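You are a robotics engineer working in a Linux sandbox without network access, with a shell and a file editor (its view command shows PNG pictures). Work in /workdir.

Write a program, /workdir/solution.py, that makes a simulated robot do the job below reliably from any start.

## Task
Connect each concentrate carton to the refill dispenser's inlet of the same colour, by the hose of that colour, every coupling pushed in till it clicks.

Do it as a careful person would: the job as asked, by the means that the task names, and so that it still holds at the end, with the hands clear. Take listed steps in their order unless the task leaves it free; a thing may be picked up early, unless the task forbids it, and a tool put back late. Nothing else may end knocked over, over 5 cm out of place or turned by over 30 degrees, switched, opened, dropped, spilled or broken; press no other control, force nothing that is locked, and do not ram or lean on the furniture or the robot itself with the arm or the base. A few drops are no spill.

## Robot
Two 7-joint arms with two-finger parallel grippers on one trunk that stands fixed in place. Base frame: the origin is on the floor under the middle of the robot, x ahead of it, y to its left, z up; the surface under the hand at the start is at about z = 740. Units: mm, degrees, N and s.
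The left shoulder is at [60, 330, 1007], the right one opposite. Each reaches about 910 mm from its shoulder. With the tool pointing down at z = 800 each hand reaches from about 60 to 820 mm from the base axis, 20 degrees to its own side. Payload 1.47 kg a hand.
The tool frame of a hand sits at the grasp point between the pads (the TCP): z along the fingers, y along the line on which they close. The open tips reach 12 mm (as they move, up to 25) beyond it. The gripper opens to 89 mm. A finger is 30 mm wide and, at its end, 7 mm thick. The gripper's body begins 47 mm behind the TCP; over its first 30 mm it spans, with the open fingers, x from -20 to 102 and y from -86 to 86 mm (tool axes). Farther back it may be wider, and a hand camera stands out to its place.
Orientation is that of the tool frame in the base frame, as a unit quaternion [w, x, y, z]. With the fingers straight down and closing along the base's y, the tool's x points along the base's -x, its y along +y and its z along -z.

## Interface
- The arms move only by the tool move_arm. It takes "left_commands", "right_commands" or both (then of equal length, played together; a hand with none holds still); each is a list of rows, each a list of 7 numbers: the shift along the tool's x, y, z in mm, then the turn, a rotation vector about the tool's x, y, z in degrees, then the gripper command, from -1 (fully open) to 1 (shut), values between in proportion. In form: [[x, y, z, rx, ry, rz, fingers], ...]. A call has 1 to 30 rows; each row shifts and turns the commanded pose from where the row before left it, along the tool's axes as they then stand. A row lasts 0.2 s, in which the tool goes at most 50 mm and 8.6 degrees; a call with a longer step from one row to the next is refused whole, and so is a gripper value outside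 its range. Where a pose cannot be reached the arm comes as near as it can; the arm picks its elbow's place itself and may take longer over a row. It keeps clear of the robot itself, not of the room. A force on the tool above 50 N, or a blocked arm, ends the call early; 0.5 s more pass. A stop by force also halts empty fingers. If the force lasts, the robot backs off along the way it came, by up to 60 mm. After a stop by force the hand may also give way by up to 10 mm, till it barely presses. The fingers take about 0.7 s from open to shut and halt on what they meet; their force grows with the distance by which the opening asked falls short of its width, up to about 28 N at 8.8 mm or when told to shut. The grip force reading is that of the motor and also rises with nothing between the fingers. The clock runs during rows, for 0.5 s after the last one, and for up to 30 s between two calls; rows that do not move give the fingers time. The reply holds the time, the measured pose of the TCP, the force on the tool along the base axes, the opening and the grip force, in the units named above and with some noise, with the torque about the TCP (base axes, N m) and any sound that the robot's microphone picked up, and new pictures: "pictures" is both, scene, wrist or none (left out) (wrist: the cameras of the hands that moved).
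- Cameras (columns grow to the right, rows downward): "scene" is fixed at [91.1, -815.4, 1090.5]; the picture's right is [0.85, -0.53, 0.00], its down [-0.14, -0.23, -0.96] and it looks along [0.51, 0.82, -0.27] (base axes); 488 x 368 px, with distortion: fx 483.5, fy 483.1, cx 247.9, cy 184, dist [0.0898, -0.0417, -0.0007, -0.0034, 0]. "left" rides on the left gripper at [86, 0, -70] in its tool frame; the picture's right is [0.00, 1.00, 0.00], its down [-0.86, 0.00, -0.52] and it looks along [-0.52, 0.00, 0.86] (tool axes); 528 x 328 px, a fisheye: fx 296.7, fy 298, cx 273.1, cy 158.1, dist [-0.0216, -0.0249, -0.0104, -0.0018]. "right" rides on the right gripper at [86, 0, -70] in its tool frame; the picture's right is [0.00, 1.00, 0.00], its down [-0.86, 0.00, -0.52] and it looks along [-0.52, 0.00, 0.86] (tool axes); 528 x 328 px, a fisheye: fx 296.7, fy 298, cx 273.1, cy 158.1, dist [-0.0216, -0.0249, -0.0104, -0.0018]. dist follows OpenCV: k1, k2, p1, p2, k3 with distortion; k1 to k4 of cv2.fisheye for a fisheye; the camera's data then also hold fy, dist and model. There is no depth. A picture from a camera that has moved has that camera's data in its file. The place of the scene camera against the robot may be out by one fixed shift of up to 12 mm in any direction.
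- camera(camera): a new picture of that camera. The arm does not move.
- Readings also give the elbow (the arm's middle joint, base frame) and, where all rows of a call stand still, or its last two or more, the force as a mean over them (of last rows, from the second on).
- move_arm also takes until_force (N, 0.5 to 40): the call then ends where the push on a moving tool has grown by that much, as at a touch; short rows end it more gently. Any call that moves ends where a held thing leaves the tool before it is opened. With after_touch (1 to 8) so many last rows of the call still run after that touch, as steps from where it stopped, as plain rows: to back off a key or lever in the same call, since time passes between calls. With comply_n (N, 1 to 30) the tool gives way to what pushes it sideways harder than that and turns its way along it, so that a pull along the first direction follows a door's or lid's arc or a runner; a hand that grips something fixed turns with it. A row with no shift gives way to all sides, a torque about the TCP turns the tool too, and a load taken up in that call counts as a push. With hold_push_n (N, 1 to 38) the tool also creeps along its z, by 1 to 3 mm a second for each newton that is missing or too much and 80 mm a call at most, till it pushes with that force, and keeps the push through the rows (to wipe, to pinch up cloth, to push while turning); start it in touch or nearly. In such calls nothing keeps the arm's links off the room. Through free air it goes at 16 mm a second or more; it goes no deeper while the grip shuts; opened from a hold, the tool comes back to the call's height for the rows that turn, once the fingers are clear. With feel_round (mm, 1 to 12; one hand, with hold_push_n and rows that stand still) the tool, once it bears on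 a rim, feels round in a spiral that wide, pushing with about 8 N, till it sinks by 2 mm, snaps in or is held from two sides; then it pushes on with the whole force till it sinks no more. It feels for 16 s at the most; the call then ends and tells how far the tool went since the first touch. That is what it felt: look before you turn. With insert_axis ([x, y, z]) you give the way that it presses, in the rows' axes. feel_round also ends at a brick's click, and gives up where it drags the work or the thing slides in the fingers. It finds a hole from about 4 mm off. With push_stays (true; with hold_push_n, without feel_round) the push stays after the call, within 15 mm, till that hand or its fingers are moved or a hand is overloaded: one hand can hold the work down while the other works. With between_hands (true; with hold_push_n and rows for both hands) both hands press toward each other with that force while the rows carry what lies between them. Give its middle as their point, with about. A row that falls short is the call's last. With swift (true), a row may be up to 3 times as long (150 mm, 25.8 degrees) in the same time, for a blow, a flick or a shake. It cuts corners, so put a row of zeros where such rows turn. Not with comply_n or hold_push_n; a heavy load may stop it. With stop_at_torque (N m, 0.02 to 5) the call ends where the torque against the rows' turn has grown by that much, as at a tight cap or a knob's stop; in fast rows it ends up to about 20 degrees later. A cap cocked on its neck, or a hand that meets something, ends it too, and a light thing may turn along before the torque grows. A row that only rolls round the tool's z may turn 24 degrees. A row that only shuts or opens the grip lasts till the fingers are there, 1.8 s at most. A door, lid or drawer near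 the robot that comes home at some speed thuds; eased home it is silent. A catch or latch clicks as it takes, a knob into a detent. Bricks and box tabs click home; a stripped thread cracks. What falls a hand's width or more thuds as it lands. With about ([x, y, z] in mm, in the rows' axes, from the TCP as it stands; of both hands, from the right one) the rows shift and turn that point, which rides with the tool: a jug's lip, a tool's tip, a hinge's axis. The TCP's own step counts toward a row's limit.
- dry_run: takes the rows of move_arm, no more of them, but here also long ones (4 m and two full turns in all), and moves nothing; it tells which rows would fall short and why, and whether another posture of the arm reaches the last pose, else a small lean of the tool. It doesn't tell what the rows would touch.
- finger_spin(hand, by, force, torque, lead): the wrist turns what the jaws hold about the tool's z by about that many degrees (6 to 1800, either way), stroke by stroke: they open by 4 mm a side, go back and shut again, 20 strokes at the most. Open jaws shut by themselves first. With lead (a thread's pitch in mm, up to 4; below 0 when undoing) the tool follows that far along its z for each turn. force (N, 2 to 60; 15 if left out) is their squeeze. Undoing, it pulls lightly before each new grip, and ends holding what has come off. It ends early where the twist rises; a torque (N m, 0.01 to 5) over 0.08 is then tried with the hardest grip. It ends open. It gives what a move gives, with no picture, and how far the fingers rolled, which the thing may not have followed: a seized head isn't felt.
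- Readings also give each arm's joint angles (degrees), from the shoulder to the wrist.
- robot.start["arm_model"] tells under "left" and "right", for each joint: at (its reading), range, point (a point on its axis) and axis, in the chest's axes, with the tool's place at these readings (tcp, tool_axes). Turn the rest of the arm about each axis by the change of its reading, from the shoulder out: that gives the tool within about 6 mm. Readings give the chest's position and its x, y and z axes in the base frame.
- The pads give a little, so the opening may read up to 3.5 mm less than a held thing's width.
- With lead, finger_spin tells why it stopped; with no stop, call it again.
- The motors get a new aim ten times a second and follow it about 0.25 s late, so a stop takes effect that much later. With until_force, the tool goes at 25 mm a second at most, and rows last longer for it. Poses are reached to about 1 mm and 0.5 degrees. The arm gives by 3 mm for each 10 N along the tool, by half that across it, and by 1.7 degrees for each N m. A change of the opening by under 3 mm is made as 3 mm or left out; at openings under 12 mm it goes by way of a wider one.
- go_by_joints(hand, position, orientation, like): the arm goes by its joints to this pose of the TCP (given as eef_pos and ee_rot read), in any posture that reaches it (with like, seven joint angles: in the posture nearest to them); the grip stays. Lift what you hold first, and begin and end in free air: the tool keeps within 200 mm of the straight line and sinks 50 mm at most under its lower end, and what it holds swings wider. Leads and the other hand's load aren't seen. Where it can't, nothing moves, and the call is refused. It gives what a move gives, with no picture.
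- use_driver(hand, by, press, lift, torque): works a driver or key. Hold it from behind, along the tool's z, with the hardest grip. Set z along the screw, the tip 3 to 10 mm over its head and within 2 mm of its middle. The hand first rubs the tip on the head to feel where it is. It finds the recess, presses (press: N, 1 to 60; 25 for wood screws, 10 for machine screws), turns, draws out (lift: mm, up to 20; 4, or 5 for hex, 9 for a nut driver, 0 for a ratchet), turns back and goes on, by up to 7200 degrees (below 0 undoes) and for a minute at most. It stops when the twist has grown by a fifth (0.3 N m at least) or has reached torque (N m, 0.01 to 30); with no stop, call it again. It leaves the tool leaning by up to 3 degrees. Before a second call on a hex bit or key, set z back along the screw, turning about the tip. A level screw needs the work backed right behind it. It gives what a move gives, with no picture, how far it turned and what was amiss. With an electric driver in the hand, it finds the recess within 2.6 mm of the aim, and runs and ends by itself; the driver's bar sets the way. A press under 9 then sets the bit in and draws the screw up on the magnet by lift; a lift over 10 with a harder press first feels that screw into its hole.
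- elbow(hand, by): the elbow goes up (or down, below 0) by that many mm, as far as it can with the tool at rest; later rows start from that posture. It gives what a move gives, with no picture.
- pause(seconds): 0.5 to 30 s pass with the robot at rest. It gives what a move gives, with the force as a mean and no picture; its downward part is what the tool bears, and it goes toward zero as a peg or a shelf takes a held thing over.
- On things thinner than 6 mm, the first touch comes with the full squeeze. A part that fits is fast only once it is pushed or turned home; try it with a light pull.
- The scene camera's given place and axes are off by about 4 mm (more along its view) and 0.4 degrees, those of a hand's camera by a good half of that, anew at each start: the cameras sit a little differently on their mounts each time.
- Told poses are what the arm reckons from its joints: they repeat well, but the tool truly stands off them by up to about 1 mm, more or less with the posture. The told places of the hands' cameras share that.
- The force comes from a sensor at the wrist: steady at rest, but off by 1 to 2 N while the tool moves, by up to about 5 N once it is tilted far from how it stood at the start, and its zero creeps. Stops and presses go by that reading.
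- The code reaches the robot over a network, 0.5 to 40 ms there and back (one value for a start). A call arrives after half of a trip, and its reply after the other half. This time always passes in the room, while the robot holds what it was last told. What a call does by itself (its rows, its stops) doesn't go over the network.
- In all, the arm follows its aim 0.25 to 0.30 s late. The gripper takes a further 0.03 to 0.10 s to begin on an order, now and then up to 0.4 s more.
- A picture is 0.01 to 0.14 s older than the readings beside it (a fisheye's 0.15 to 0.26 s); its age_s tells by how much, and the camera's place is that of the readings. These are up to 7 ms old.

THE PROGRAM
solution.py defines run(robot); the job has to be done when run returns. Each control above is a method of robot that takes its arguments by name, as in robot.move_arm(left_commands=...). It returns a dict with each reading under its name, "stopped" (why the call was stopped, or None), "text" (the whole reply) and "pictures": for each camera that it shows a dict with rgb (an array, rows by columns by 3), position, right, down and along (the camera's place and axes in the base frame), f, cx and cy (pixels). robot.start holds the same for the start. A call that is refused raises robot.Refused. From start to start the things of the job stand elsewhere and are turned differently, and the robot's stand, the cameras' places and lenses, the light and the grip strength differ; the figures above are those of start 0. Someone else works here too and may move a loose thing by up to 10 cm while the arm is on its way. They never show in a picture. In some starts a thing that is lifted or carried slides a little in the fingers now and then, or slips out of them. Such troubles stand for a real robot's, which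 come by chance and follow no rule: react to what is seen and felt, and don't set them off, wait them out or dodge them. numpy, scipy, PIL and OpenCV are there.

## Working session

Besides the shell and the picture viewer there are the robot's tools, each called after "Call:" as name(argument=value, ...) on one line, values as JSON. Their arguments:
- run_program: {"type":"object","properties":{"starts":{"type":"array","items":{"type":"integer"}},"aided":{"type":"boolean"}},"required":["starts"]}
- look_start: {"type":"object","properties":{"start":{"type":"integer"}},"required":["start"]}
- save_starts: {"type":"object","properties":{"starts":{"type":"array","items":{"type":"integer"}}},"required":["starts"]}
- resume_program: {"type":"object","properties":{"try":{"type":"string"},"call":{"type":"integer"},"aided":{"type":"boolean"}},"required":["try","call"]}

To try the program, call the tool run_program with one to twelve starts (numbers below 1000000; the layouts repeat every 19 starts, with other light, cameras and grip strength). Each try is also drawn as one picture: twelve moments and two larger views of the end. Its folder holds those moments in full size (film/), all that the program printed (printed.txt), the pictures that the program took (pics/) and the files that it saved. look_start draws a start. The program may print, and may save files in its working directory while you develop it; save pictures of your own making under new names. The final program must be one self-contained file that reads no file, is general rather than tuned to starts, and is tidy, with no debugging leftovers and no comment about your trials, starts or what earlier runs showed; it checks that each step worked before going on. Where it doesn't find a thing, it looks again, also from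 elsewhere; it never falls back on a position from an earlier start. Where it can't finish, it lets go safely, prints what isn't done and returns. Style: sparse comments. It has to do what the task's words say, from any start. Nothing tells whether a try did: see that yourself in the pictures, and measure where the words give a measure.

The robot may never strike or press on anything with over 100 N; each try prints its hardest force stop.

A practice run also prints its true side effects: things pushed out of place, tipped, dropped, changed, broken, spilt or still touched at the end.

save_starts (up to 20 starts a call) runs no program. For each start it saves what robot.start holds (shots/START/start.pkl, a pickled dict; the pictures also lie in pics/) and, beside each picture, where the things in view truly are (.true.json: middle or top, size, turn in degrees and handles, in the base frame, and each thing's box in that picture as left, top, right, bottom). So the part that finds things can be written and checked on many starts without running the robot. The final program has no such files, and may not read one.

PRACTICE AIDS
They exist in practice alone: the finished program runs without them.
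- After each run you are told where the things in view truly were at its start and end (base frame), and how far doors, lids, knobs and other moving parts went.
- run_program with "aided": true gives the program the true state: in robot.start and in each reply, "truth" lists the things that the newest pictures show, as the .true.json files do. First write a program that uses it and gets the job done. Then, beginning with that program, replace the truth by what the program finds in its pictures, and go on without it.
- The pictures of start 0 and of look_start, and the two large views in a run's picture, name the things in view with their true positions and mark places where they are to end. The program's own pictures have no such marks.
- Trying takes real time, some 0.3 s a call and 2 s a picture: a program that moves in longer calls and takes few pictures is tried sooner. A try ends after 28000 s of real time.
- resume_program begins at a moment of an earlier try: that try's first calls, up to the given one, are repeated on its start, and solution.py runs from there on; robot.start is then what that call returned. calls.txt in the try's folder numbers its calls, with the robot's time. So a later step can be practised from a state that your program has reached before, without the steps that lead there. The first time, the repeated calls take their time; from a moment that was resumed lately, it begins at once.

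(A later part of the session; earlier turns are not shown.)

```bash
cd /workdir; cat src/f_job.py
```

```text
TABLE_HEIGHT, CARRY_HEIGHT, MOST_PUSH, MOST_ROUNDS = 740.0, 68.0, 42.0, 40


@dataclass
class Hold:
    """A coupling's middle and axes in the frame of the tool that holds it."""
    centre: np.ndarray
    frame: np.ndarray

    def pose(self, centre, yaw):
        """The tool's pose that sets the coupling level at this place."""
        tool = axes(yaw) @ self.frame.T
        return centre - tool @ self.centre, tool


USUAL_HOLD = Hold(-GRIP_OFFSET @ tool_axes(0, GRIP_TILT), tool_axes(0, GRIP_TILT).T)


@dataclass
class Record:
    """What has happened to one end of a hose."""
    place: np.ndarray = None
    parkings: int = 0
    tugs: int = 0
    misses: int = 0
    snags: tuple = ()
    grip: tuple = None


class Job:
    def __init__(self, robot):
        self.rig = Rig(robot)
        self.scene = Scene(TABLE_HEIGHT)
        self.grips = [(arm, posture) for posture in (ELBOW_OUT, ELBOW_IN) for arm in self.rig.arms]
        self.records = [Record() for _ in range(2 * len(COLOURS))]
        self.plan = None

    def find_row(self):
        """Calibrates the hand cameras and finds the sockets."""
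        views, table = [], self.scene.table
        for arm in self.rig.arms:
            arm.withdraw()
        for stands in (((410, 270, 215, 26), (410, 90, 215, 26), (350, 170, 250, -8)),
                       ((430, 380, 170, 30), (430, 170, 170, 30), (420, 20, 190, 30))):
            for arm in self.rig.arms:
                own = [arm.look_from(np.array([x, y * arm.side, table + z]), tool_axes(0, tilt)) for x, y, z, tilt in stands]
                if len(views) < 2 * len(stands):
                    arm.mount, arm.richness = calibrate_mount(own), measure_richness(own)
                    for view in own:
                        view.set_mount(arm.mount)
                        view.set_richness(arm.richness)
                views += own
                arm.withdraw()
            self.scene.sockets = find_sockets(views, table, (440, -560), (840, 560))
            note("sockets", [(s.colour[:2], s.centre[:2].round().tolist(), round(float(s.score), 2)) for s in self.scene.sockets])  # dev
            if len(self.scene.sockets) == len(self.records):
                break
        return bool(self.scene.sockets)

    def survey(self, aside=0.0):
        scene, views = self.scene, []
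        for back, shift, tilt in ((210, -100, -14), (100, -85, -8), (100, 85, -8), (210, 100, -14)):
            middle = np.array([scene.face - back, np.mean(scene.row_span) + shift, scene.table + 250])
            views += self.rig.look_from({arm: (middle + [0, (170 + aside) * arm.side, 0], tool_axes(0, tilt))
                                         for arm in self.rig.arms})
        self.rig.withdraw()
        scene.update(views)
        note("survey", len(LOG), " ".join("%s(%d,%d,%d)%d/%.1f/%d" % (e.colour[:2], scene.face - e.centre[0], e.centre[1], e.centre[2] - 749, e.yaw, e.score, len(e.leg)) for e in scene.ends if not e.socket))  # dev
        keep(scene)  # dev

    def number_ends(self):
        """Ends and sockets by the planner's numbers, None where not seen; an end keeps its number between rounds."""
        ends, sockets = [], []
        for number, colour in enumerate(COLOURS):
            pair = sorted((end for end in self.scene.ends if end.colour == colour), key=lambda end: -end.centre[1])
            pair, seats = (pair + [None] * 2)[:2], (self.scene.sockets_of(colour) + [None] * 2)[:2]
            records = self.records[2 * number:2 * number + 2]
            pair = min(pair, pair[::-1], key=lambda order: sum(
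                np.linalg.norm(end.centre - record.place) for end, record in zip(order, records)
                if end and record.place is not None))
            if any(end and end.socket and end.socket is not seat for end, seat in zip(pair, seats)):
                seats.reverse()
            for end, record in zip(pair, records):
                record.place = end.centre if end else record.place
            ends, sockets = ends + pair, sockets + seats
        return ends, sockets

    def grip_set(self, pose):
        return sum(1 << k for k, (arm, posture) in enumerate(self.grips) if arm.strain(posture, pose) < 1)

    def lay_out(self, ends, sockets, spots):
        scene, count = self.scene, len(ends)

        def flat(points):
            return scene.face - points[..., 0] + 1j * points[..., 1]

        legs = np.array([flat(resample(end.leg, LEG_POINTS)) if end else np.full(LEG_POINTS, 900.0 + 0j) for end in ends])
        places = np.array([flat((ends[k] or ends[k ^ 1]).centre) if ends[k] or ends[k ^ 1] else 900.0 for k in range(count)])
        over = np.zeros((count, count), bool)
        for a, b in zip(*np.triu_indices(count, 1)):
            if ends[a] and ends[b] and a // 2 != b // 2:
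                over[a, b], over[b, a] = lies_over(scene.views, ends[a], ends[b])
        plugged = np.array([bool(end and end.socket) for end in ends])
        movable = np.array([bool(ends[k] and sockets[k] and sockets[k ^ 1]) for k in range(count)]) & ~plugged
        socket_ys = np.array([socket.centre[1] if socket else 0.0 for socket in sockets])
        goals, tolls = np.r_[socket_ys, spots[:, 1]], np.zeros((count, count + len(spots)))
        for toll, record in zip(tolls, self.records):
            toll[count:] = 0.8 * record.parkings ** 2
            for y in record.snags:
                toll += 2.0 * (np.abs(goals - y) < 30)
        return Layout(
            places, legs, over, plugged, movable, socket_ys, spots[:, 1],
            grips=np.array([self.grip_set(grip_pose(end, scene.table)) if end else 0 for end in ends]),
            socket_grips=np.array([self.grip_set(grip_pose(seated(s), scene.table)) if s else 0 for s in sockets]),
            park_grips=np.array([self.grip_set(USUAL_HOLD.pose(spot, 0.0)) for spot in spots]), tolls=tolls,
            hindrances=np.array([min(scene.entry(end).cost, 6.0) * 0.6 + 1.5 * record.misses if free else 0.0
                                 for end, record, free in zip(ends, self.records, movable)]))

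    def ready_arm(self, way, record):
        """An arm, in a posture in which it can go this way, and after a miss rather another; or None."""
        strains = [max(arm.strain(posture, pose) for pose in way) + 0.03 * (posture is ELBOW_IN) for arm, posture in self.grips]
        for k in np.argsort(np.add(strains, [0.2 * (record.misses > 0 and grip is record.grip) for grip in self.grips])):
            arm, posture = self.grips[k]
            if strains[k] < 1.12:
                arm.withdraw(posture)
                if arm.reaches(way):
                    record.grip = self.grips[k]
                    return arm
                note("   cannot reach", arm.name, posture[0], "%.2f" % strains[k])  # dev
                arm.withdraw()
        return None

    def take_step(self):
        """Plans the remaining moves and makes the first; false if there is none."""
        scene = self.scene
        ends, sockets = self.number_ends()
        low, high = scene.row_span
        spots = np.array([[scene.face - PARK_DEPTH, y, scene.table + BODY_SIDE / 2]
                          for y in np.linspace(low - 60, high + 90, 50)])
        layout = self.lay_out(ends, sockets, spots)
        for end, record, movable in zip(ends, self.records, layout.movable):
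            if movable and record.tugs < 2 and np.isinf(scene.entry(end).cost) and self.tug(end, record):
                return True
        for _ in range(6 if layout.movable.any() else 0):
            self.plan = best_plan(layout, self.plan)
            number, spot, seat = (part[0, 0] for part in schedule(layout, self.plan[None])[:3])
            note("plan", describe(layout, self.plan))  # dev
            end, record, socket = ends[number], self.records[number], sockets[seat] if spot < 0 else None
            if scene.entry(end).cost > 5.0 - 2.0 * (record.misses % 4) and self.tug(end, record):
                return True
            goal = seated(socket).centre if socket else spots[spot]
            grip, final = grip_pose(end, scene.table), USUAL_HOLD.pose(goal, 0.0)
            arm = self.ready_arm([(final[0] + [-50, 0, 100], final[1]), (grip[0] + UP * 90, grip[1]), grip,
                                  (final[0] + [-35, 0, 40], final[1]), final], record)
            if arm:
                note("--", len(LOG), arm.name, end.colour, end.centre, round(end.yaw), "plug" if socket else "park", goal)  # dev
                self.move_end(arm, end, record, socket, goal)
                self.plan[number, 0] = 2.0
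                arm.withdraw()
                return True
            layout.tolls[number] += 20.0 * (np.abs(np.r_[layout.sockets, layout.park_ys] - goal[1]) < (35 if spot >= 0 else 1))
            layout.hindrances[number] += 1.0
        return False

    def move_end(self, arm, end, record, socket, goal):
        hold = self.pick_up(arm, end) if socket is None or self.ready_socket(arm, socket) else None
        if hold is None:
            note("FAILED pick")  # dev
            record.misses += 1
        else:
            record.misses = 0
            start = arm.position + arm.tool @ hold.centre
            if socket:
                goal = socket.centre - (NOSE_TIP + 25.0) * socket.inward
            if not self.carry(arm, hold, start, goal, socket.yaw if socket else 0.0, 3.0 + 1.5 * len(record.snags)):
                note("FAILED carry")  # dev
                record.snags += (goal[1],)
                if arm.width > 15:
                    here = arm.position + arm.tool @ hold.centre
                    self.set_down(arm, hold, here + (start - here) * min(1.0, 60.0 / (np.linalg.norm(start - here) + 1)))
            elif socket is None:
                record.parkings += 1
                self.set_down(arm, hold, goal)
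            elif not self.plug_in(arm, hold, socket) and arm.width > 15:
                note("FAILED plug")  # dev
                self.set_down(arm, hold, socket.centre - PARK_DEPTH * socket.inward)
            record.place = arm.position + arm.tool @ hold.centre
        self.let_go(arm)

    def measure_socket(self, arm, socket):
        position, tool = USUAL_HOLD.pose(socket.centre - NOSE_TIP * socket.inward, socket.yaw)
        frame = axes(socket.yaw)
        arm.move((position + frame @ [-50, 0, 130], tool))
        views = [arm.look_from(position + frame @ offset, tool) for offset in ([-12, 45, 85], [-55, 0, 45], [-12, -45, 85])]
        seen = fit_socket(views, socket, self.scene.table)
        note("   socket", socket.colour, socket.centre, seen and (seen.centre, round(seen.yaw, 1), round(float(seen.score), 2)))  # dev
        if seen:
            socket.centre, socket.yaw = seen.centre, seen.yaw if abs(seen.yaw) > 2.5 else 0.0
        return seen is not None

    def seek_socket(self, arm, socket):
        """Looks from farther back for a socket that is not where it was."""
        scene = self.scene
        stand = np.array([scene.face - 230, socket.centre[1], scene.table + 190])
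        views = [arm.look_from(stand + offset, tool_axes(0, 15)) for offset in ([0, 90, 0], [-20, 0, -30], [0, -90, 0])]
        corners = socket.centre[:2] - 130, socket.centre[:2] + [40, 130]
        found = [seen for yaw in range(-45, 46, 15) for seen in find_sockets(views, scene.table, *corners, yaw)
                 if seen.colour == socket.colour and all(np.linalg.norm(seen.centre - other.centre) > 25
                                                         for other in scene.sockets if other is not socket)]
        if found:
            best = max(found, key=lambda seen: seen.score)
            socket.centre, socket.yaw = best.centre, best.yaw
        return bool(found)

    def back_up_carton(self, arm, socket):
        """Slides a carton that stands forward back to its rail, so that it can take the push."""
        position, tool = USUAL_HOLD.pose(socket.centre - 28.0 * socket.inward + UP * 16, socket.yaw)
        arm.opening = 0.0
        arm.move((position + UP * 75, tool), still=3)
        if arm.feel_to((position, tool)):
            goal = np.r_[self.scene.face - 16.0, position[1:]]
            arm.move((goal, tool_axes(0, GRIP_TILT)), step=2.5, until_force=14)
            socket.centre[0], socket.yaw = min(max(arm.position[0] + 19.0, socket.centre[0]), self.scene.face), 0.0
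            arm.shift([-12.0, 0, 0])
        arm.shift([0, 0, 75.0])
        arm.grip(FULL_OPENING)

    def ready_socket(self, arm, socket):
        for attempt in range(3):
            if not (self.measure_socket(arm, socket) or self.seek_socket(arm, socket) and self.measure_socket(arm, socket)):
                return False
            if attempt == 2 or (socket.centre[0] > self.scene.face - 5 and abs(socket.yaw) < 4):
                return True
            self.back_up_carton(arm, socket)

    def measure_coupling(self, arm, end):
        table = self.scene.table
        position, tool = grip_pose(end, table)
        arm.move((np.r_[arm.position[:2], max(arm.position[2], table + 160)], None), (position + UP * 135, tool))
        height = 70 if position[0] < self.scene.row_front(position[1]) - 110 else 100
        views = [arm.look_from(position + axes(end.yaw) @ offset, tool)
                 for offset in ([15, 0, 135], [-5, 45, height + 10], [-5, -45, height + 10], [-20, 0, height])]
        seen = match_coupling(views, end.colour, end.centre, table, end.yaw + np.arange(-20, 21, 10))
        note("   coupling", seen.centre, "ypr", np.array([seen.yaw, seen.pitch, seen.roll]), "%.2f" % seen.score)  # dev
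        rise = seen.centre[2] - table - BODY_SIDE / 2
        if rise < 2.0 and abs(seen.pitch) < 7:
            sight = np.mean([view.origin for view in views], axis=0) - seen.centre
            seen.centre = seen.centre - sight * rise / sight[2]
        return seen if seen.score > 0.33 else None

    def pick_up(self, arm, end):
        """Grips a coupling by its body; returns the hold, or None."""
        seen = self.measure_coupling(arm, end)
        entry = self.scene.entry(end, seen) if seen else Entry(np.inf)
        note("   entry", "%.1f" % entry.cost, entry.landing, entry.seat, entry.lift)  # dev
        if not np.isfinite(entry.cost):
            return None
        position, tool = grip_pose(seen, self.scene.table, entry.seat, entry.lift)
        landing = position + (entry.landing - entry.seat) * heading(seen.yaw)
        above = landing - 65.0 * tool_axes(seen.yaw, GRIP_TILT)[:, 2]
        arm.opening = APPROACH_OPENING + 7.0 * abs(np.sin(np.radians(2 * seen.roll)))
        arm.move((np.r_[above[:2], arm.position[2]], tool), still=3)
        if not arm.feel_to((above, tool), (landing, tool), (position, tool), limit=5.0):
            rise = arm.position[2] - position[2] + 1.5
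            if rise > 9 or not arm.feel_to((arm.position + UP * 1.5, tool), (position + UP * rise, tool), limit=5.0):
                return None
        else:
            arm.settle(position, tool, 0.8)
        arm.grip(0.0)
        if arm.width > 20.5 and arm.position[2] < position[2] + 3:
            arm.grip(APPROACH_OPENING + 2)
            arm.shift(UP * 6.0, still=1)
            arm.grip(0.0)
        if not 16.0 < arm.width < 20.5:
            note("   width", arm.width)  # dev
            return None
        return Hold((seen.centre - arm.position) @ arm.tool * [1, 0, 1], USUAL_HOLD.frame)

    def carry(self, arm, hold, start, goal, yaw, most_pull):
        """Lifts the coupling over the other hoses to above a place; false if it snags or is lost."""
        scene = self.scene
        height, front = scene.table + CARRY_HEIGHT, scene.row_front(start[1], goal[1]) - 52.0
        back = [min(front - start[0], 0.0), 0.0, 0.0]
        way = [(arm.position + UP * 8 + back, arm.tool), (arm.position + back + UP * (height - start[2]), arm.tool),
               hold.pose(np.array([min(goal[0], front), goal[1], height]), yaw), hold.pose(np.r_[goal[:2], height], yaw)]
        rest = arm.force
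        for pose in way:
            for _ in range(4):
                if np.linalg.norm(arm.position - pose[0]) < 2 or arm.feel_to(pose, limit=most_pull + 2.0):
                    break
                arm.play([], still=3)
                if np.linalg.norm(arm.force - rest) > most_pull or arm.width < 15:
                    return False
            else:
                return False
        note("   carried", arm.force - rest)  # dev
        return arm.width > 15

    def set_down(self, arm, hold, place):
        """Lays the held coupling on the table, turned as it is."""
        scene = self.scene
        ahead = arm.tool @ hold.frame[:, 0]
        place = np.array([min(place[0], scene.row_front(place[1]) - 75.0), place[1], scene.table + BODY_SIDE / 2 + 0.5])
        position, tool = hold.pose(place, np.degrees(np.arctan2(ahead[1], ahead[0])))
        arm.feel_to((np.r_[position[:2], arm.position[2]], tool), limit=10.0)
        arm.feel_to((position + UP * 12, tool), limit=6.0)
        arm.move((position, tool), step=2.0, until_force=4)

    def press_home(self, arm, socket, at_face):
        """Pushes the held coupling on till it clicks or goes no farther; returns how deep its nose is."""
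        inward, rest, touch = socket.inward, arm.force, None
        for _ in range(30):
            force = arm.force - rest
            push, depth = -force @ inward, (arm.position - at_face) @ inward
            if touch is None and push > 3:
                touch = depth
            entered = touch is not None and (depth > 5.5 or depth - touch > 2.5)
            if push > MOST_PUSH or depth > 19 or (push > 13 and not entered):
                note("   no click: push %.0f depth %.1f touch %s" % (push, depth, touch), force)  # dev
                break
            give = 0.08 * (force + push * inward) if entered else 0.0
            arm.shift((2.5 if touch is None else 1.8 if push < 30 else 1.0) * inward + give, still=2)
            if any(word in str(self.rig.state.get("heard")) for word in ("snap", "click")):
                note("   heard", self.rig.state["heard"], "push %.0f touch %.1f depth %.1f" % (push, touch or 0, (arm.position - at_face) @ inward), force)  # dev
                socket.filled = socket.clicked = True
                break
        for _ in range(4):
            force = arm.force - rest
            if np.linalg.norm(force) > 4:
                arm.shift(force * 0.13, still=2)
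        return (arm.position - at_face) @ inward

    def plug_in(self, arm, hold, socket):
        """Brings the held coupling into its socket; true if it is left there."""
        inward = socket.inward
        arm.play([], still=2)
        held = Coupling(socket.colour, arm.position + arm.tool @ hold.centre, socket.yaw)
        rise, pitch = slip_in_hand(arm.look(), held)
        note("   in hand", hold.centre - USUAL_HOLD.centre, rise, pitch)  # dev
        holds = [hold, hold]
        if abs(rise) > 2.0 or abs(pitch) > 9:
            holds[0] = Hold(hold.centre + rise * hold.frame[:, 2], hold.frame @ axes(0, pitch if abs(pitch) > 9 else 0))
        for hold, search in zip(holds[:1] + holds, (0, 4, 7)):
            at_face, tool = hold.pose(socket.centre - NOSE_TIP * inward, socket.yaw)
            before = at_face - 6.0 * inward
            if not arm.feel_to((np.r_[before[:2] - 4.0 * inward[:2], arm.position[2]], tool), (before, tool), limit=8.0):
                arm.shift(-6.0 * inward)
                continue
            arm.play([], still=2)
            arm.settle(before, tool)
            if arm.width < 15:
                return False
            if search:
                arm.shift(4.0 * inward)
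                arm.play([], still=5, hold_push_n=8, feel_round=search, insert_axis=(arm.tool.T @ inward).tolist())
                note("   felt", arm.position - at_face, self.rig.state.get("heard"))  # dev
                arm.shift(-1.0 * inward, still=3)
            depth = self.press_home(arm, socket, at_face)
            if socket.clicked or depth > 7:
                socket.filled = True
                self.finish_seating(arm, socket, at_face + depth * inward)
                return True
            arm.feel_to((arm.position - (depth + 6.0) * inward, tool), limit=20.0)
        return False

    def finish_seating(self, arm, socket, position):
        """Grips a coupling that is part way in anew, farther back and in line with the hole, and pushes again."""
        at_face, tool = USUAL_HOLD.pose(socket.centre - NOSE_TIP * socket.inward, socket.yaw)
        for back in (3.0, 6.0, 9.0):
            if not socket.clicked:
                arm.grip(APPROACH_OPENING)
                arm.feel_to((at_face + (min((position - at_face) @ socket.inward, 12.0) - back) * socket.inward, tool))
                arm.grip(0.0)
                if arm.width < 15:
                    socket.filled = False
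                    return
                self.press_home(arm, socket, at_face - back * socket.inward)

    def tug(self, end, record):
        """Pinches the hose behind a coupling that can't be gripped, and draws it out into the open."""
        pose = self.scene.pinch_pose(end)
        if pose is None:
            return False
        position, tool = pose
        points, _, own = self.scene.beads(end)
        pulls = [70.0 * heading(yaw) for yaw in range(120, 241, 15)]
        pull = max(pulls, key=lambda pull: min(np.linalg.norm((points[~own] - end.centre - pull)[:, :2], axis=1).min(), 45.0))
        arm = self.ready_arm([(position + UP * 130, tool), pose, (position + pull, tool)], record)
        if arm is None:
            return False
        record.tugs, record.misses = record.tugs + 1, 0
        note("-- tug", len(LOG), arm.name, end.colour, end.centre, position, pull)  # dev
        arm.opening = APPROACH_OPENING - 6
        arm.move((position + UP * 130, tool), (position + UP * 70, tool), still=3)
        arm.feel_to(pose, limit=5.0)
        arm.grip(0.0)
        if 2.5 < arm.width < 12:
            arm.feel_to((arm.position + UP * 5, tool), (arm.position + UP * 5 + pull, tool))
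        self.let_go(arm)
        arm.withdraw()
        return True

    def let_go(self, arm):
        if arm.opening < APPROACH_OPENING:
            arm.grip(APPROACH_OPENING)
        arm.shift(-60.0 * arm.tool[:, 2], step=12.0)

    def work(self):
        if not self.find_row():
            return
        idle = 0
        for _ in range(MOST_ROUNDS):
            self.survey(60.0 * idle)
            if all(socket.filled for socket in self.scene.sockets) or idle > 2:
                break
            idle = 0 if self.take_step() else idle + 1

    def report(self):
        for colour in COLOURS:
            missing = 2 - sum(socket.clicked for socket in self.scene.sockets_of(colour))
            if missing:
                print(f"Not done: {missing} of the {colour} hose's two couplings not clicked in.")


def run(robot):
    job = Job(robot)
    job.work()
    job.report()
```

```bash
cd /workdir; cat src/e_scene.py src/c_plan.py
```

```text
@dataclass
class Entry:
    """How the fingers get round a coupling: where along its line they land and shut, and how far above the table."""
    cost: float
    landing: float = 0.0
    seat: float = 0.0
    lift: float = 0.0


class Scene:
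    """What is known of the sockets and hoses, and where the fingers have room."""

    def __init__(self, table):
        self.table = table
        self.sockets, self.ends, self.views = [], [], []

    @property
    def face(self):
        return float(np.percentile([socket.centre[0] for socket in self.sockets], 65))

    @property
    def row_span(self):
        places = [socket.centre[1] for socket in self.sockets]
        return min(places), max(places)

    def sockets_of(self, colour):
        return sorted((socket for socket in self.sockets if socket.colour == colour), key=lambda s: -s.centre[1])

    def is_free(self, place):
        return all(np.linalg.norm(place - seated(socket).centre) > 22 for socket in self.sockets)

    def update(self, views):
        """Checks the filled sockets, and finds and follows the hoses."""
        self.views, self.ends = views, []
        low, high = self.row_span
        area = (self.face - 380, low - 190), (self.face - 10, high + 230)
        for colour in COLOURS:
            known = [self.check_seat(socket) for socket in self.sockets_of(colour) if socket.filled]
            self.ends += find_ends(views, colour, self.table, area, [end for end in known if end], self.is_free)

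    def check_seat(self, socket):
        end = seated(socket)
        near = nearest_views(self.views, end.centre)
        if near and coupling_scores(near, end, np.zeros((1, 3)))[0] < 0.25:
            hole = socket_scores(near, socket.centre + np.mgrid[-2:3:2, -2:3:2, -2:3:2].reshape(3, -1).T, socket.yaw)
            note("   seat doubtful", socket.colour, socket.centre, coupling_scores(near, end, np.zeros((1, 3)))[0], hole[socket.colour].max())  # dev
            if hole[socket.colour].max() > 0.7:
                socket.filled = socket.clicked = False
                return None
            seen = match_coupling(near, socket.colour, end.centre - [10, 0, 0], self.table, range(-45, 46, 15), 28.0)
            if seen.score > 0.5 and abs(seen.centre[2] - end.centre[2]) < 8:
                socket.centre[:2], socket.yaw = seen.at(BODY_HALF - 1)[:2], seen.yaw
        return seated(socket)

    def row_front(self, *ys):
        """The least x of the row, cartons that stand forward included, between these places."""
        fronts = [socket.centre[0] - 40 * abs(socket.inward[1]) for socket in self.sockets
                  if min(ys) - 90 < socket.centre[1] < max(ys) + 90]
        return min(fronts + [self.face])

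    def clears_row(self, pose):
        points = pose[0] + HAND_POINTS @ pose[1].T
        low = points[points[:, 2] < self.table + ROW_HEIGHT + 4]
        for socket in self.sockets:
            local = (low - socket.centre) @ axes(socket.yaw)
            if ((np.abs(local[:, 1]) < 50) & (local[:, 0] > -3)).any():
                return False
            if socket.filled and ((local > [-37, -11, -45]) & (local < [0, 11, 12])).all(axis=1).any():
                return False
        return True

    def beads(self, end):
        """Beads along all hoses: middles, radii, and which belong to this end."""
        points, radii, own = [], [], []
        for other in self.ends:
            line = resample(other.leg, 4 * len(other.leg) - 3)
            along = 20.0 - 2.5 * np.arange(len(line))
            points.append(line)
            radii.append(np.select([np.abs(along) < BODY_HALF - 3, along > -22], [BODY_SIDE / 2, 5.0], HOSE_RADIUS))
            own.append(np.full(len(line), other is end))
        return np.vstack(points), np.concatenate(radii), np.concatenate(own)

    def entry(self, end, pose=None):
        """The freest way for the fingers to a coupling, with no other hose between them."""
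        pose = pose or end
        points, radii, own = self.beads(end)
        kept = ~own | (np.linalg.norm(points - end.centre, axis=1) > 24)
        radii, own = radii[kept], own[kept]
        x, y, z = ((points[kept] - [*pose.centre[:2], self.table]) @ axes(pose.yaw)).T
        x, top = x + z * np.tan(np.radians(GRIP_TILT)), z + radii

        def within(back, front, inner, outer):
            depth = np.minimum(np.minimum(x - back, front - x), np.minimum(np.abs(y) - inner, outer - np.abs(y)))
            return np.clip((depth + radii + 1.0) / 4.0, 0, 1) * radii / 12.0

        gap, options = APPROACH_OPENING / 2, [Entry(np.inf)]
        for lift in (0.0, 5.0):
            floor = max(lift, pose.centre[2] - self.table - BODY_SIDE / 2)
            met = np.clip((top - floor - 1.5) / 3.0, 0, 1)
            shoulder = np.where(top > floor + 10, 14.0, FINGER_THICK)
            clear = [at for at in np.arange(-70.0, 51.0, 5.0) if self.clears_row(grip_pose(pose, self.table, at, lift))]
            for seat in {0.0, -5.0}.intersection(clear):
                for along in clear:
                    landing = within(along - 21, along + 9, gap, gap + FINGER_THICK) @ met
                    trapped = within(along - 21, along + 9, -gap, gap - 2) @ (met * ~own)
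                    swept = within(min(along, seat) - 21, max(along, seat) + 9, gap - 3, gap + shoulder) @ met
                    cost = 1.2 * landing + 3.0 * trapped + 0.4 * swept + 0.015 * abs(along) + 0.1 * (lift - seat)
                    options.append(Entry(cost, along, seat, lift))
        return min(options, key=lambda option: option.cost)

    def pinch_pose(self, end):
        """Where a coupling's hose lies clear enough to be pinched, near the coupling; or None."""
        points, radii, own = self.beads(end)
        options = []
        for k in range(6, min(len(end.leg) - 1, 20)):
            run, place = end.leg[k - 1] - end.leg[k + 1], end.leg[k]
            yaw = (np.degrees(np.arctan2(run[1], run[0])) + 90.0) % 180.0 - 90.0
            pose = np.r_[place[:2], max(place[2] - 5.0, self.table + 1.0) + FINGER_REACH + 0.5], tool_axes(yaw)
            local = np.abs((points[~own] - place) @ axes(yaw))[:, :2] - radii[~own, None]
            if self.clears_row(pose) and place[0] > self.face - 290:
                options.append((0.3 * (local < [18, 21]).all(axis=1).sum() + 0.1 * k + abs(yaw) / 90, k, pose))
        return min(options)[2] if options else None


PARK_DEPTH, LEG_POINTS, WIDEST_SPAN = 95.0, 16, 305.0


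@dataclass
class Layout:
    """The hoses seen from above. A place is depth + 1j * y, with the depth measured back from the sockets.

    Ends 2k and 2k + 1 belong to hose k, and so do sockets 2k and 2k + 1.
    """
    places: np.ndarray
    legs: np.ndarray  # from each end's nose to the middle of its hose
    over: np.ndarray  # over[a, b]: leg a lies on leg b
    plugged: np.ndarray
    movable: np.ndarray
    sockets: np.ndarray  # y; a plugged end has its own socket's
    park_ys: np.ndarray
    grips: np.ndarray  # bit sets of the arms and postures that serve each end,
    socket_grips: np.ndarray  # each socket,
    park_grips: np.ndarray  # and each parking place
    tolls: np.ndarray  # extra costs for an end's first move to each socket, then to each parking place
    hindrances: np.ndarray  # extra costs for taking an end before all others


def hanging_legs(ends, twins):
    """The U that a hose forms behind its two ends."""
    half_span = np.abs((ends - twins).imag) / 2
    apex = (ends + twins) / 2 + np.sqrt(np.maximum((HOSE_LENGTH / 2.18) ** 2 - half_span ** 2, 900.0))
    share = np.linspace(0, 1, LEG_POINTS)[:, None] ** 1.2 * np.pi / 2
    noses = np.array([ends, twins])[:, None] - 20.0
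    return noses + (apex - noses).real * np.sin(share) + 1j * (apex - noses).imag * (1 - np.cos(share))


def passing(legs, start, goal):
    """For a straight way: which legs it crosses, each drawn on to the sockets, and their gaps to its two ends."""
    length = np.abs(goal - start)[:, None] + 1e-3
    lines = np.concatenate([1j * legs[:1].imag, legs])
    local = (lines - start[:, None].astype("c8")) * ((goal - start + 1e-3).conj()[:, None] / length).astype("c8")
    along, aside = local.real.copy(), local.imag.copy()
    swaps = (aside[:-1] > 0) != (aside[1:] > 0)
    where = (along[1:] * aside[:-1] - along[:-1] * aside[1:]) / (aside[:-1] - aside[1:] + np.float32(1e-6))
    crossed = np.logical_xor.reduce(swaps & (where > 0) & (where < length))
    aside *= aside
    return crossed, *(np.sqrt((aside + (along - np.float32(end)) ** 2)[1:].min(axis=0)) for end in (0.0, length))


def schedule(layout, plans):
    """The moves of many plans in their order: the end, its parking place or -1, its socket, and whether it counts.

    For each end a plan holds when it is parked (never, if after it is plugged), when it is plugged, where it is
    parked, and for every other end whether it changes sockets with its twin.
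    """
    rows, count = np.arange(len(plans))[:, None], len(layout.places)
    wanted = (plans[..., :2] <= plans[..., 1:2]) & layout.movable[:, None]
    order = np.argsort(np.where(wanted, plans[..., :2], 9.0).reshape(len(plans), -1), axis=1, kind="stable")
    ends = order // 2
    spots = np.clip(plans[rows, ends, 2] * len(layout.park_ys), 0, len(layout.park_ys) - 1).astype(int)
    swaps = (plans[:, ::2, 3] > 0.5) & ~layout.plugged.reshape(-1, 2).any(axis=1)
    sockets = (np.arange(count) ^ swaps.repeat(2, axis=1))[rows, ends]
    return ends, np.where(order % 2, -1, spots), sockets, wanted.reshape(len(plans), -1)[rows, order]


def plan_costs(layout, plans):
    """Plays many plans on a simple model: a carried end passes over what it crosses and drags its hose behind."""
    moves = schedule(layout, plans)
    rows = np.arange(len(moves[0]))
    places, over, plugged, grips = (
        np.repeat(part[None], len(rows), axis=0) for part in (layout.places, layout.over, layout.plugged, layout.grips))
    legs = np.repeat(layout.legs.T[:, None].astype("c8"), len(rows), axis=1)
    guessed, moved, costs = np.zeros_like(plugged), np.zeros_like(plugged), np.zeros(len(rows))
    hoses = np.arange(len(layout.places)) // 2
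    for turn, (end, park, socket, counts) in enumerate(zip(*(part.T for part in moves))):
        if not counts.any():
            break
        twin, parking = end ^ 1, park >= 0
        start, other = places[rows, end], places[rows, twin]
        goal = np.where(parking, PARK_DEPTH + 1j * layout.park_ys[park], 12.0 + 1j * layout.sockets[socket])
        goal_grips = np.where(parking, layout.park_grips[park], layout.socket_grips[socket])
        foreign, others = hoses != (end // 2)[:, None], np.arange(len(hoses)) != end[:, None]
        loose, apart = ~plugged[rows, twin], (goal - other).imag
        sprung = 72.0 + 1j * (other.imag + np.sign(apart) * np.clip(0.8 * np.abs(apart) + 25.0, 70.0, 235.0))
        goal = np.where(parking & ~loose, sprung, goal)
        regrip = grips[rows, end] & layout.socket_grips[socket] == 0
        cost = parking * (0.9 + 5.0 * ((np.abs(goal - start) < 40.0) & ~regrip))
        cost += 15.0 * (grips[rows, end] & goal_grips == 0) + (parking & ~loose) * (np.abs(apart) - 260.0).clip(0) / 10.0
        cost += layout.tolls[end, np.where(parking, len(hoses) + park, socket)] * ~moved[rows, end]
        cost += layout.hindrances[end] * (turn == 0)

        doubt = 1.0 * (guessed | guessed[rows, end][:, None])
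        crossed, gaps, goal_gaps = passing(legs, start, goal + 35.0 * ~parking)
        crossed &= others
        nearness = np.clip((32.0 + 20.0 * doubt - gaps) / (16.0 + 14.0 * doubt), 0, 1) * others
        cost += (nearness * np.where(plugged | over[rows, :, end], 3.5, 1.2)).sum(axis=1)
        cost += parking * (np.clip((45.0 - goal_gaps) / 20.0, 0, 1) * others).sum(axis=1)

        on_end, on_twin = over[rows, :, end] & foreign, over[rows, :, twin] & foreign
        above = np.maximum(1.0 * on_end, 0.7 * on_twin).reshape(len(rows), -1, 2).max(axis=2).repeat(2, axis=1)
        anchored = plugged.reshape(len(rows), -1, 2).any(axis=2).repeat(2, axis=1)
        travel = np.abs(goal - start)
        links = crossed & ~over[rows, end]
        cost += (links * above * (2.5 + 1.0 * anchored)).sum(axis=1) + 4.0 * links[rows, twin]
        cost += (0.15 + (above * ~anchored).max(axis=1) + 0.3 * above.max(axis=1)) * travel / 200.0
        over[rows, end] ^= crossed

        span = (other - goal).imag
        excess = np.abs(span) - np.clip(np.abs(span), 75.0, WIDEST_SPAN)
        pushed = other.real - 0.55 * (start - goal).real * np.clip((280.0 - np.abs(span)) / 100.0, 0, 1)
        cost += np.where(loose, np.abs(excess) / 40.0 + np.clip((48.0 - pushed) / 18.0, 0, 1.5), excess.clip(0) / 10.0)
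        other = np.where(loose, np.maximum(pushed, 28.0) + 1j * (other.imag - np.sign(span) * excess), other)
        places[rows, end], places[rows, twin] = goal, other
        legs[:, rows, end], legs[:, rows, twin] = hanging_legs(goal, other)
        plugged[rows, end], grips[rows, end] = ~parking, goal_grips
        guessed[rows, end] = guessed[rows, twin] = moved[rows, end] = True
        costs += counts * cost
    return costs


def vary(plans, movable, random):
    """Copies of the plans, each changed at one to three ends."""
    plans, rows = plans.copy(), np.arange(len(plans))
    for chance in (1.0, 0.5, 0.2):
        end = random.choice(movable, len(rows))
        park, plug, spot, swap = old = plans[rows, end].T
        a, b, c = random.random((3, len(rows)))
        never = np.full(len(rows), 2.0)
        options = np.array([
            old, (park, a, spot, swap), (park, a, spot, swap), (never, a, spot, swap), (never, plug, spot, swap),
            (np.minimum(park, 2.0 * (park > plug) + a * plug), plug, spot + 0.15 * (b - 0.5), swap),
            (park, plug, spot + 0.15 * (b - 0.5), swap), (a * plug, plug, b, swap), (a * c, c, b, swap),
            (plug, plug + a * (1 - plug), b, swap), (park, plug, spot, 1 - swap)])
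        kind = random.integers(1, len(options), len(rows)) * (random.random(len(rows)) < chance)
        plans[rows, end] = options[kind, :, rows]
    return plans


def best_plan(layout, earlier=None, crowd=256):
    """Anneals a crowd of plans, of which one is the earlier best; returns the best."""
    random, movable = np.random.default_rng(0), np.flatnonzero(layout.movable)
    plans = random.random((crowd, len(layout.places), 4)) * [1, 1, 1, 0] + [2, 0, 0, 0]
    if earlier is not None:
        plans[0] = earlier
    costs = plan_costs(layout, plans)
    best = costs.min(), plans[costs.argmin()].copy()
    for heat in np.geomspace(0.7, 0.12, 10 + 5 * len(movable) ** 2):
        trials = vary(plans, movable, random)
        trial_costs = plan_costs(layout, trials)
        taken = trial_costs < costs - heat * np.log(random.random(crowd))
        plans[taken], costs[taken] = trials[taken], trial_costs[taken]
        ranking = np.argsort(costs)
        parents = random.choice(ranking[:crowd // 3], 5)
        plans[ranking[-5:]], costs[ranking[-5:]] = plans[parents], costs[parents]
        if costs[ranking[0]] < best[0]:
            best = costs[ranking[0]], plans[ranking[0]].copy()
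    return best[1]
```

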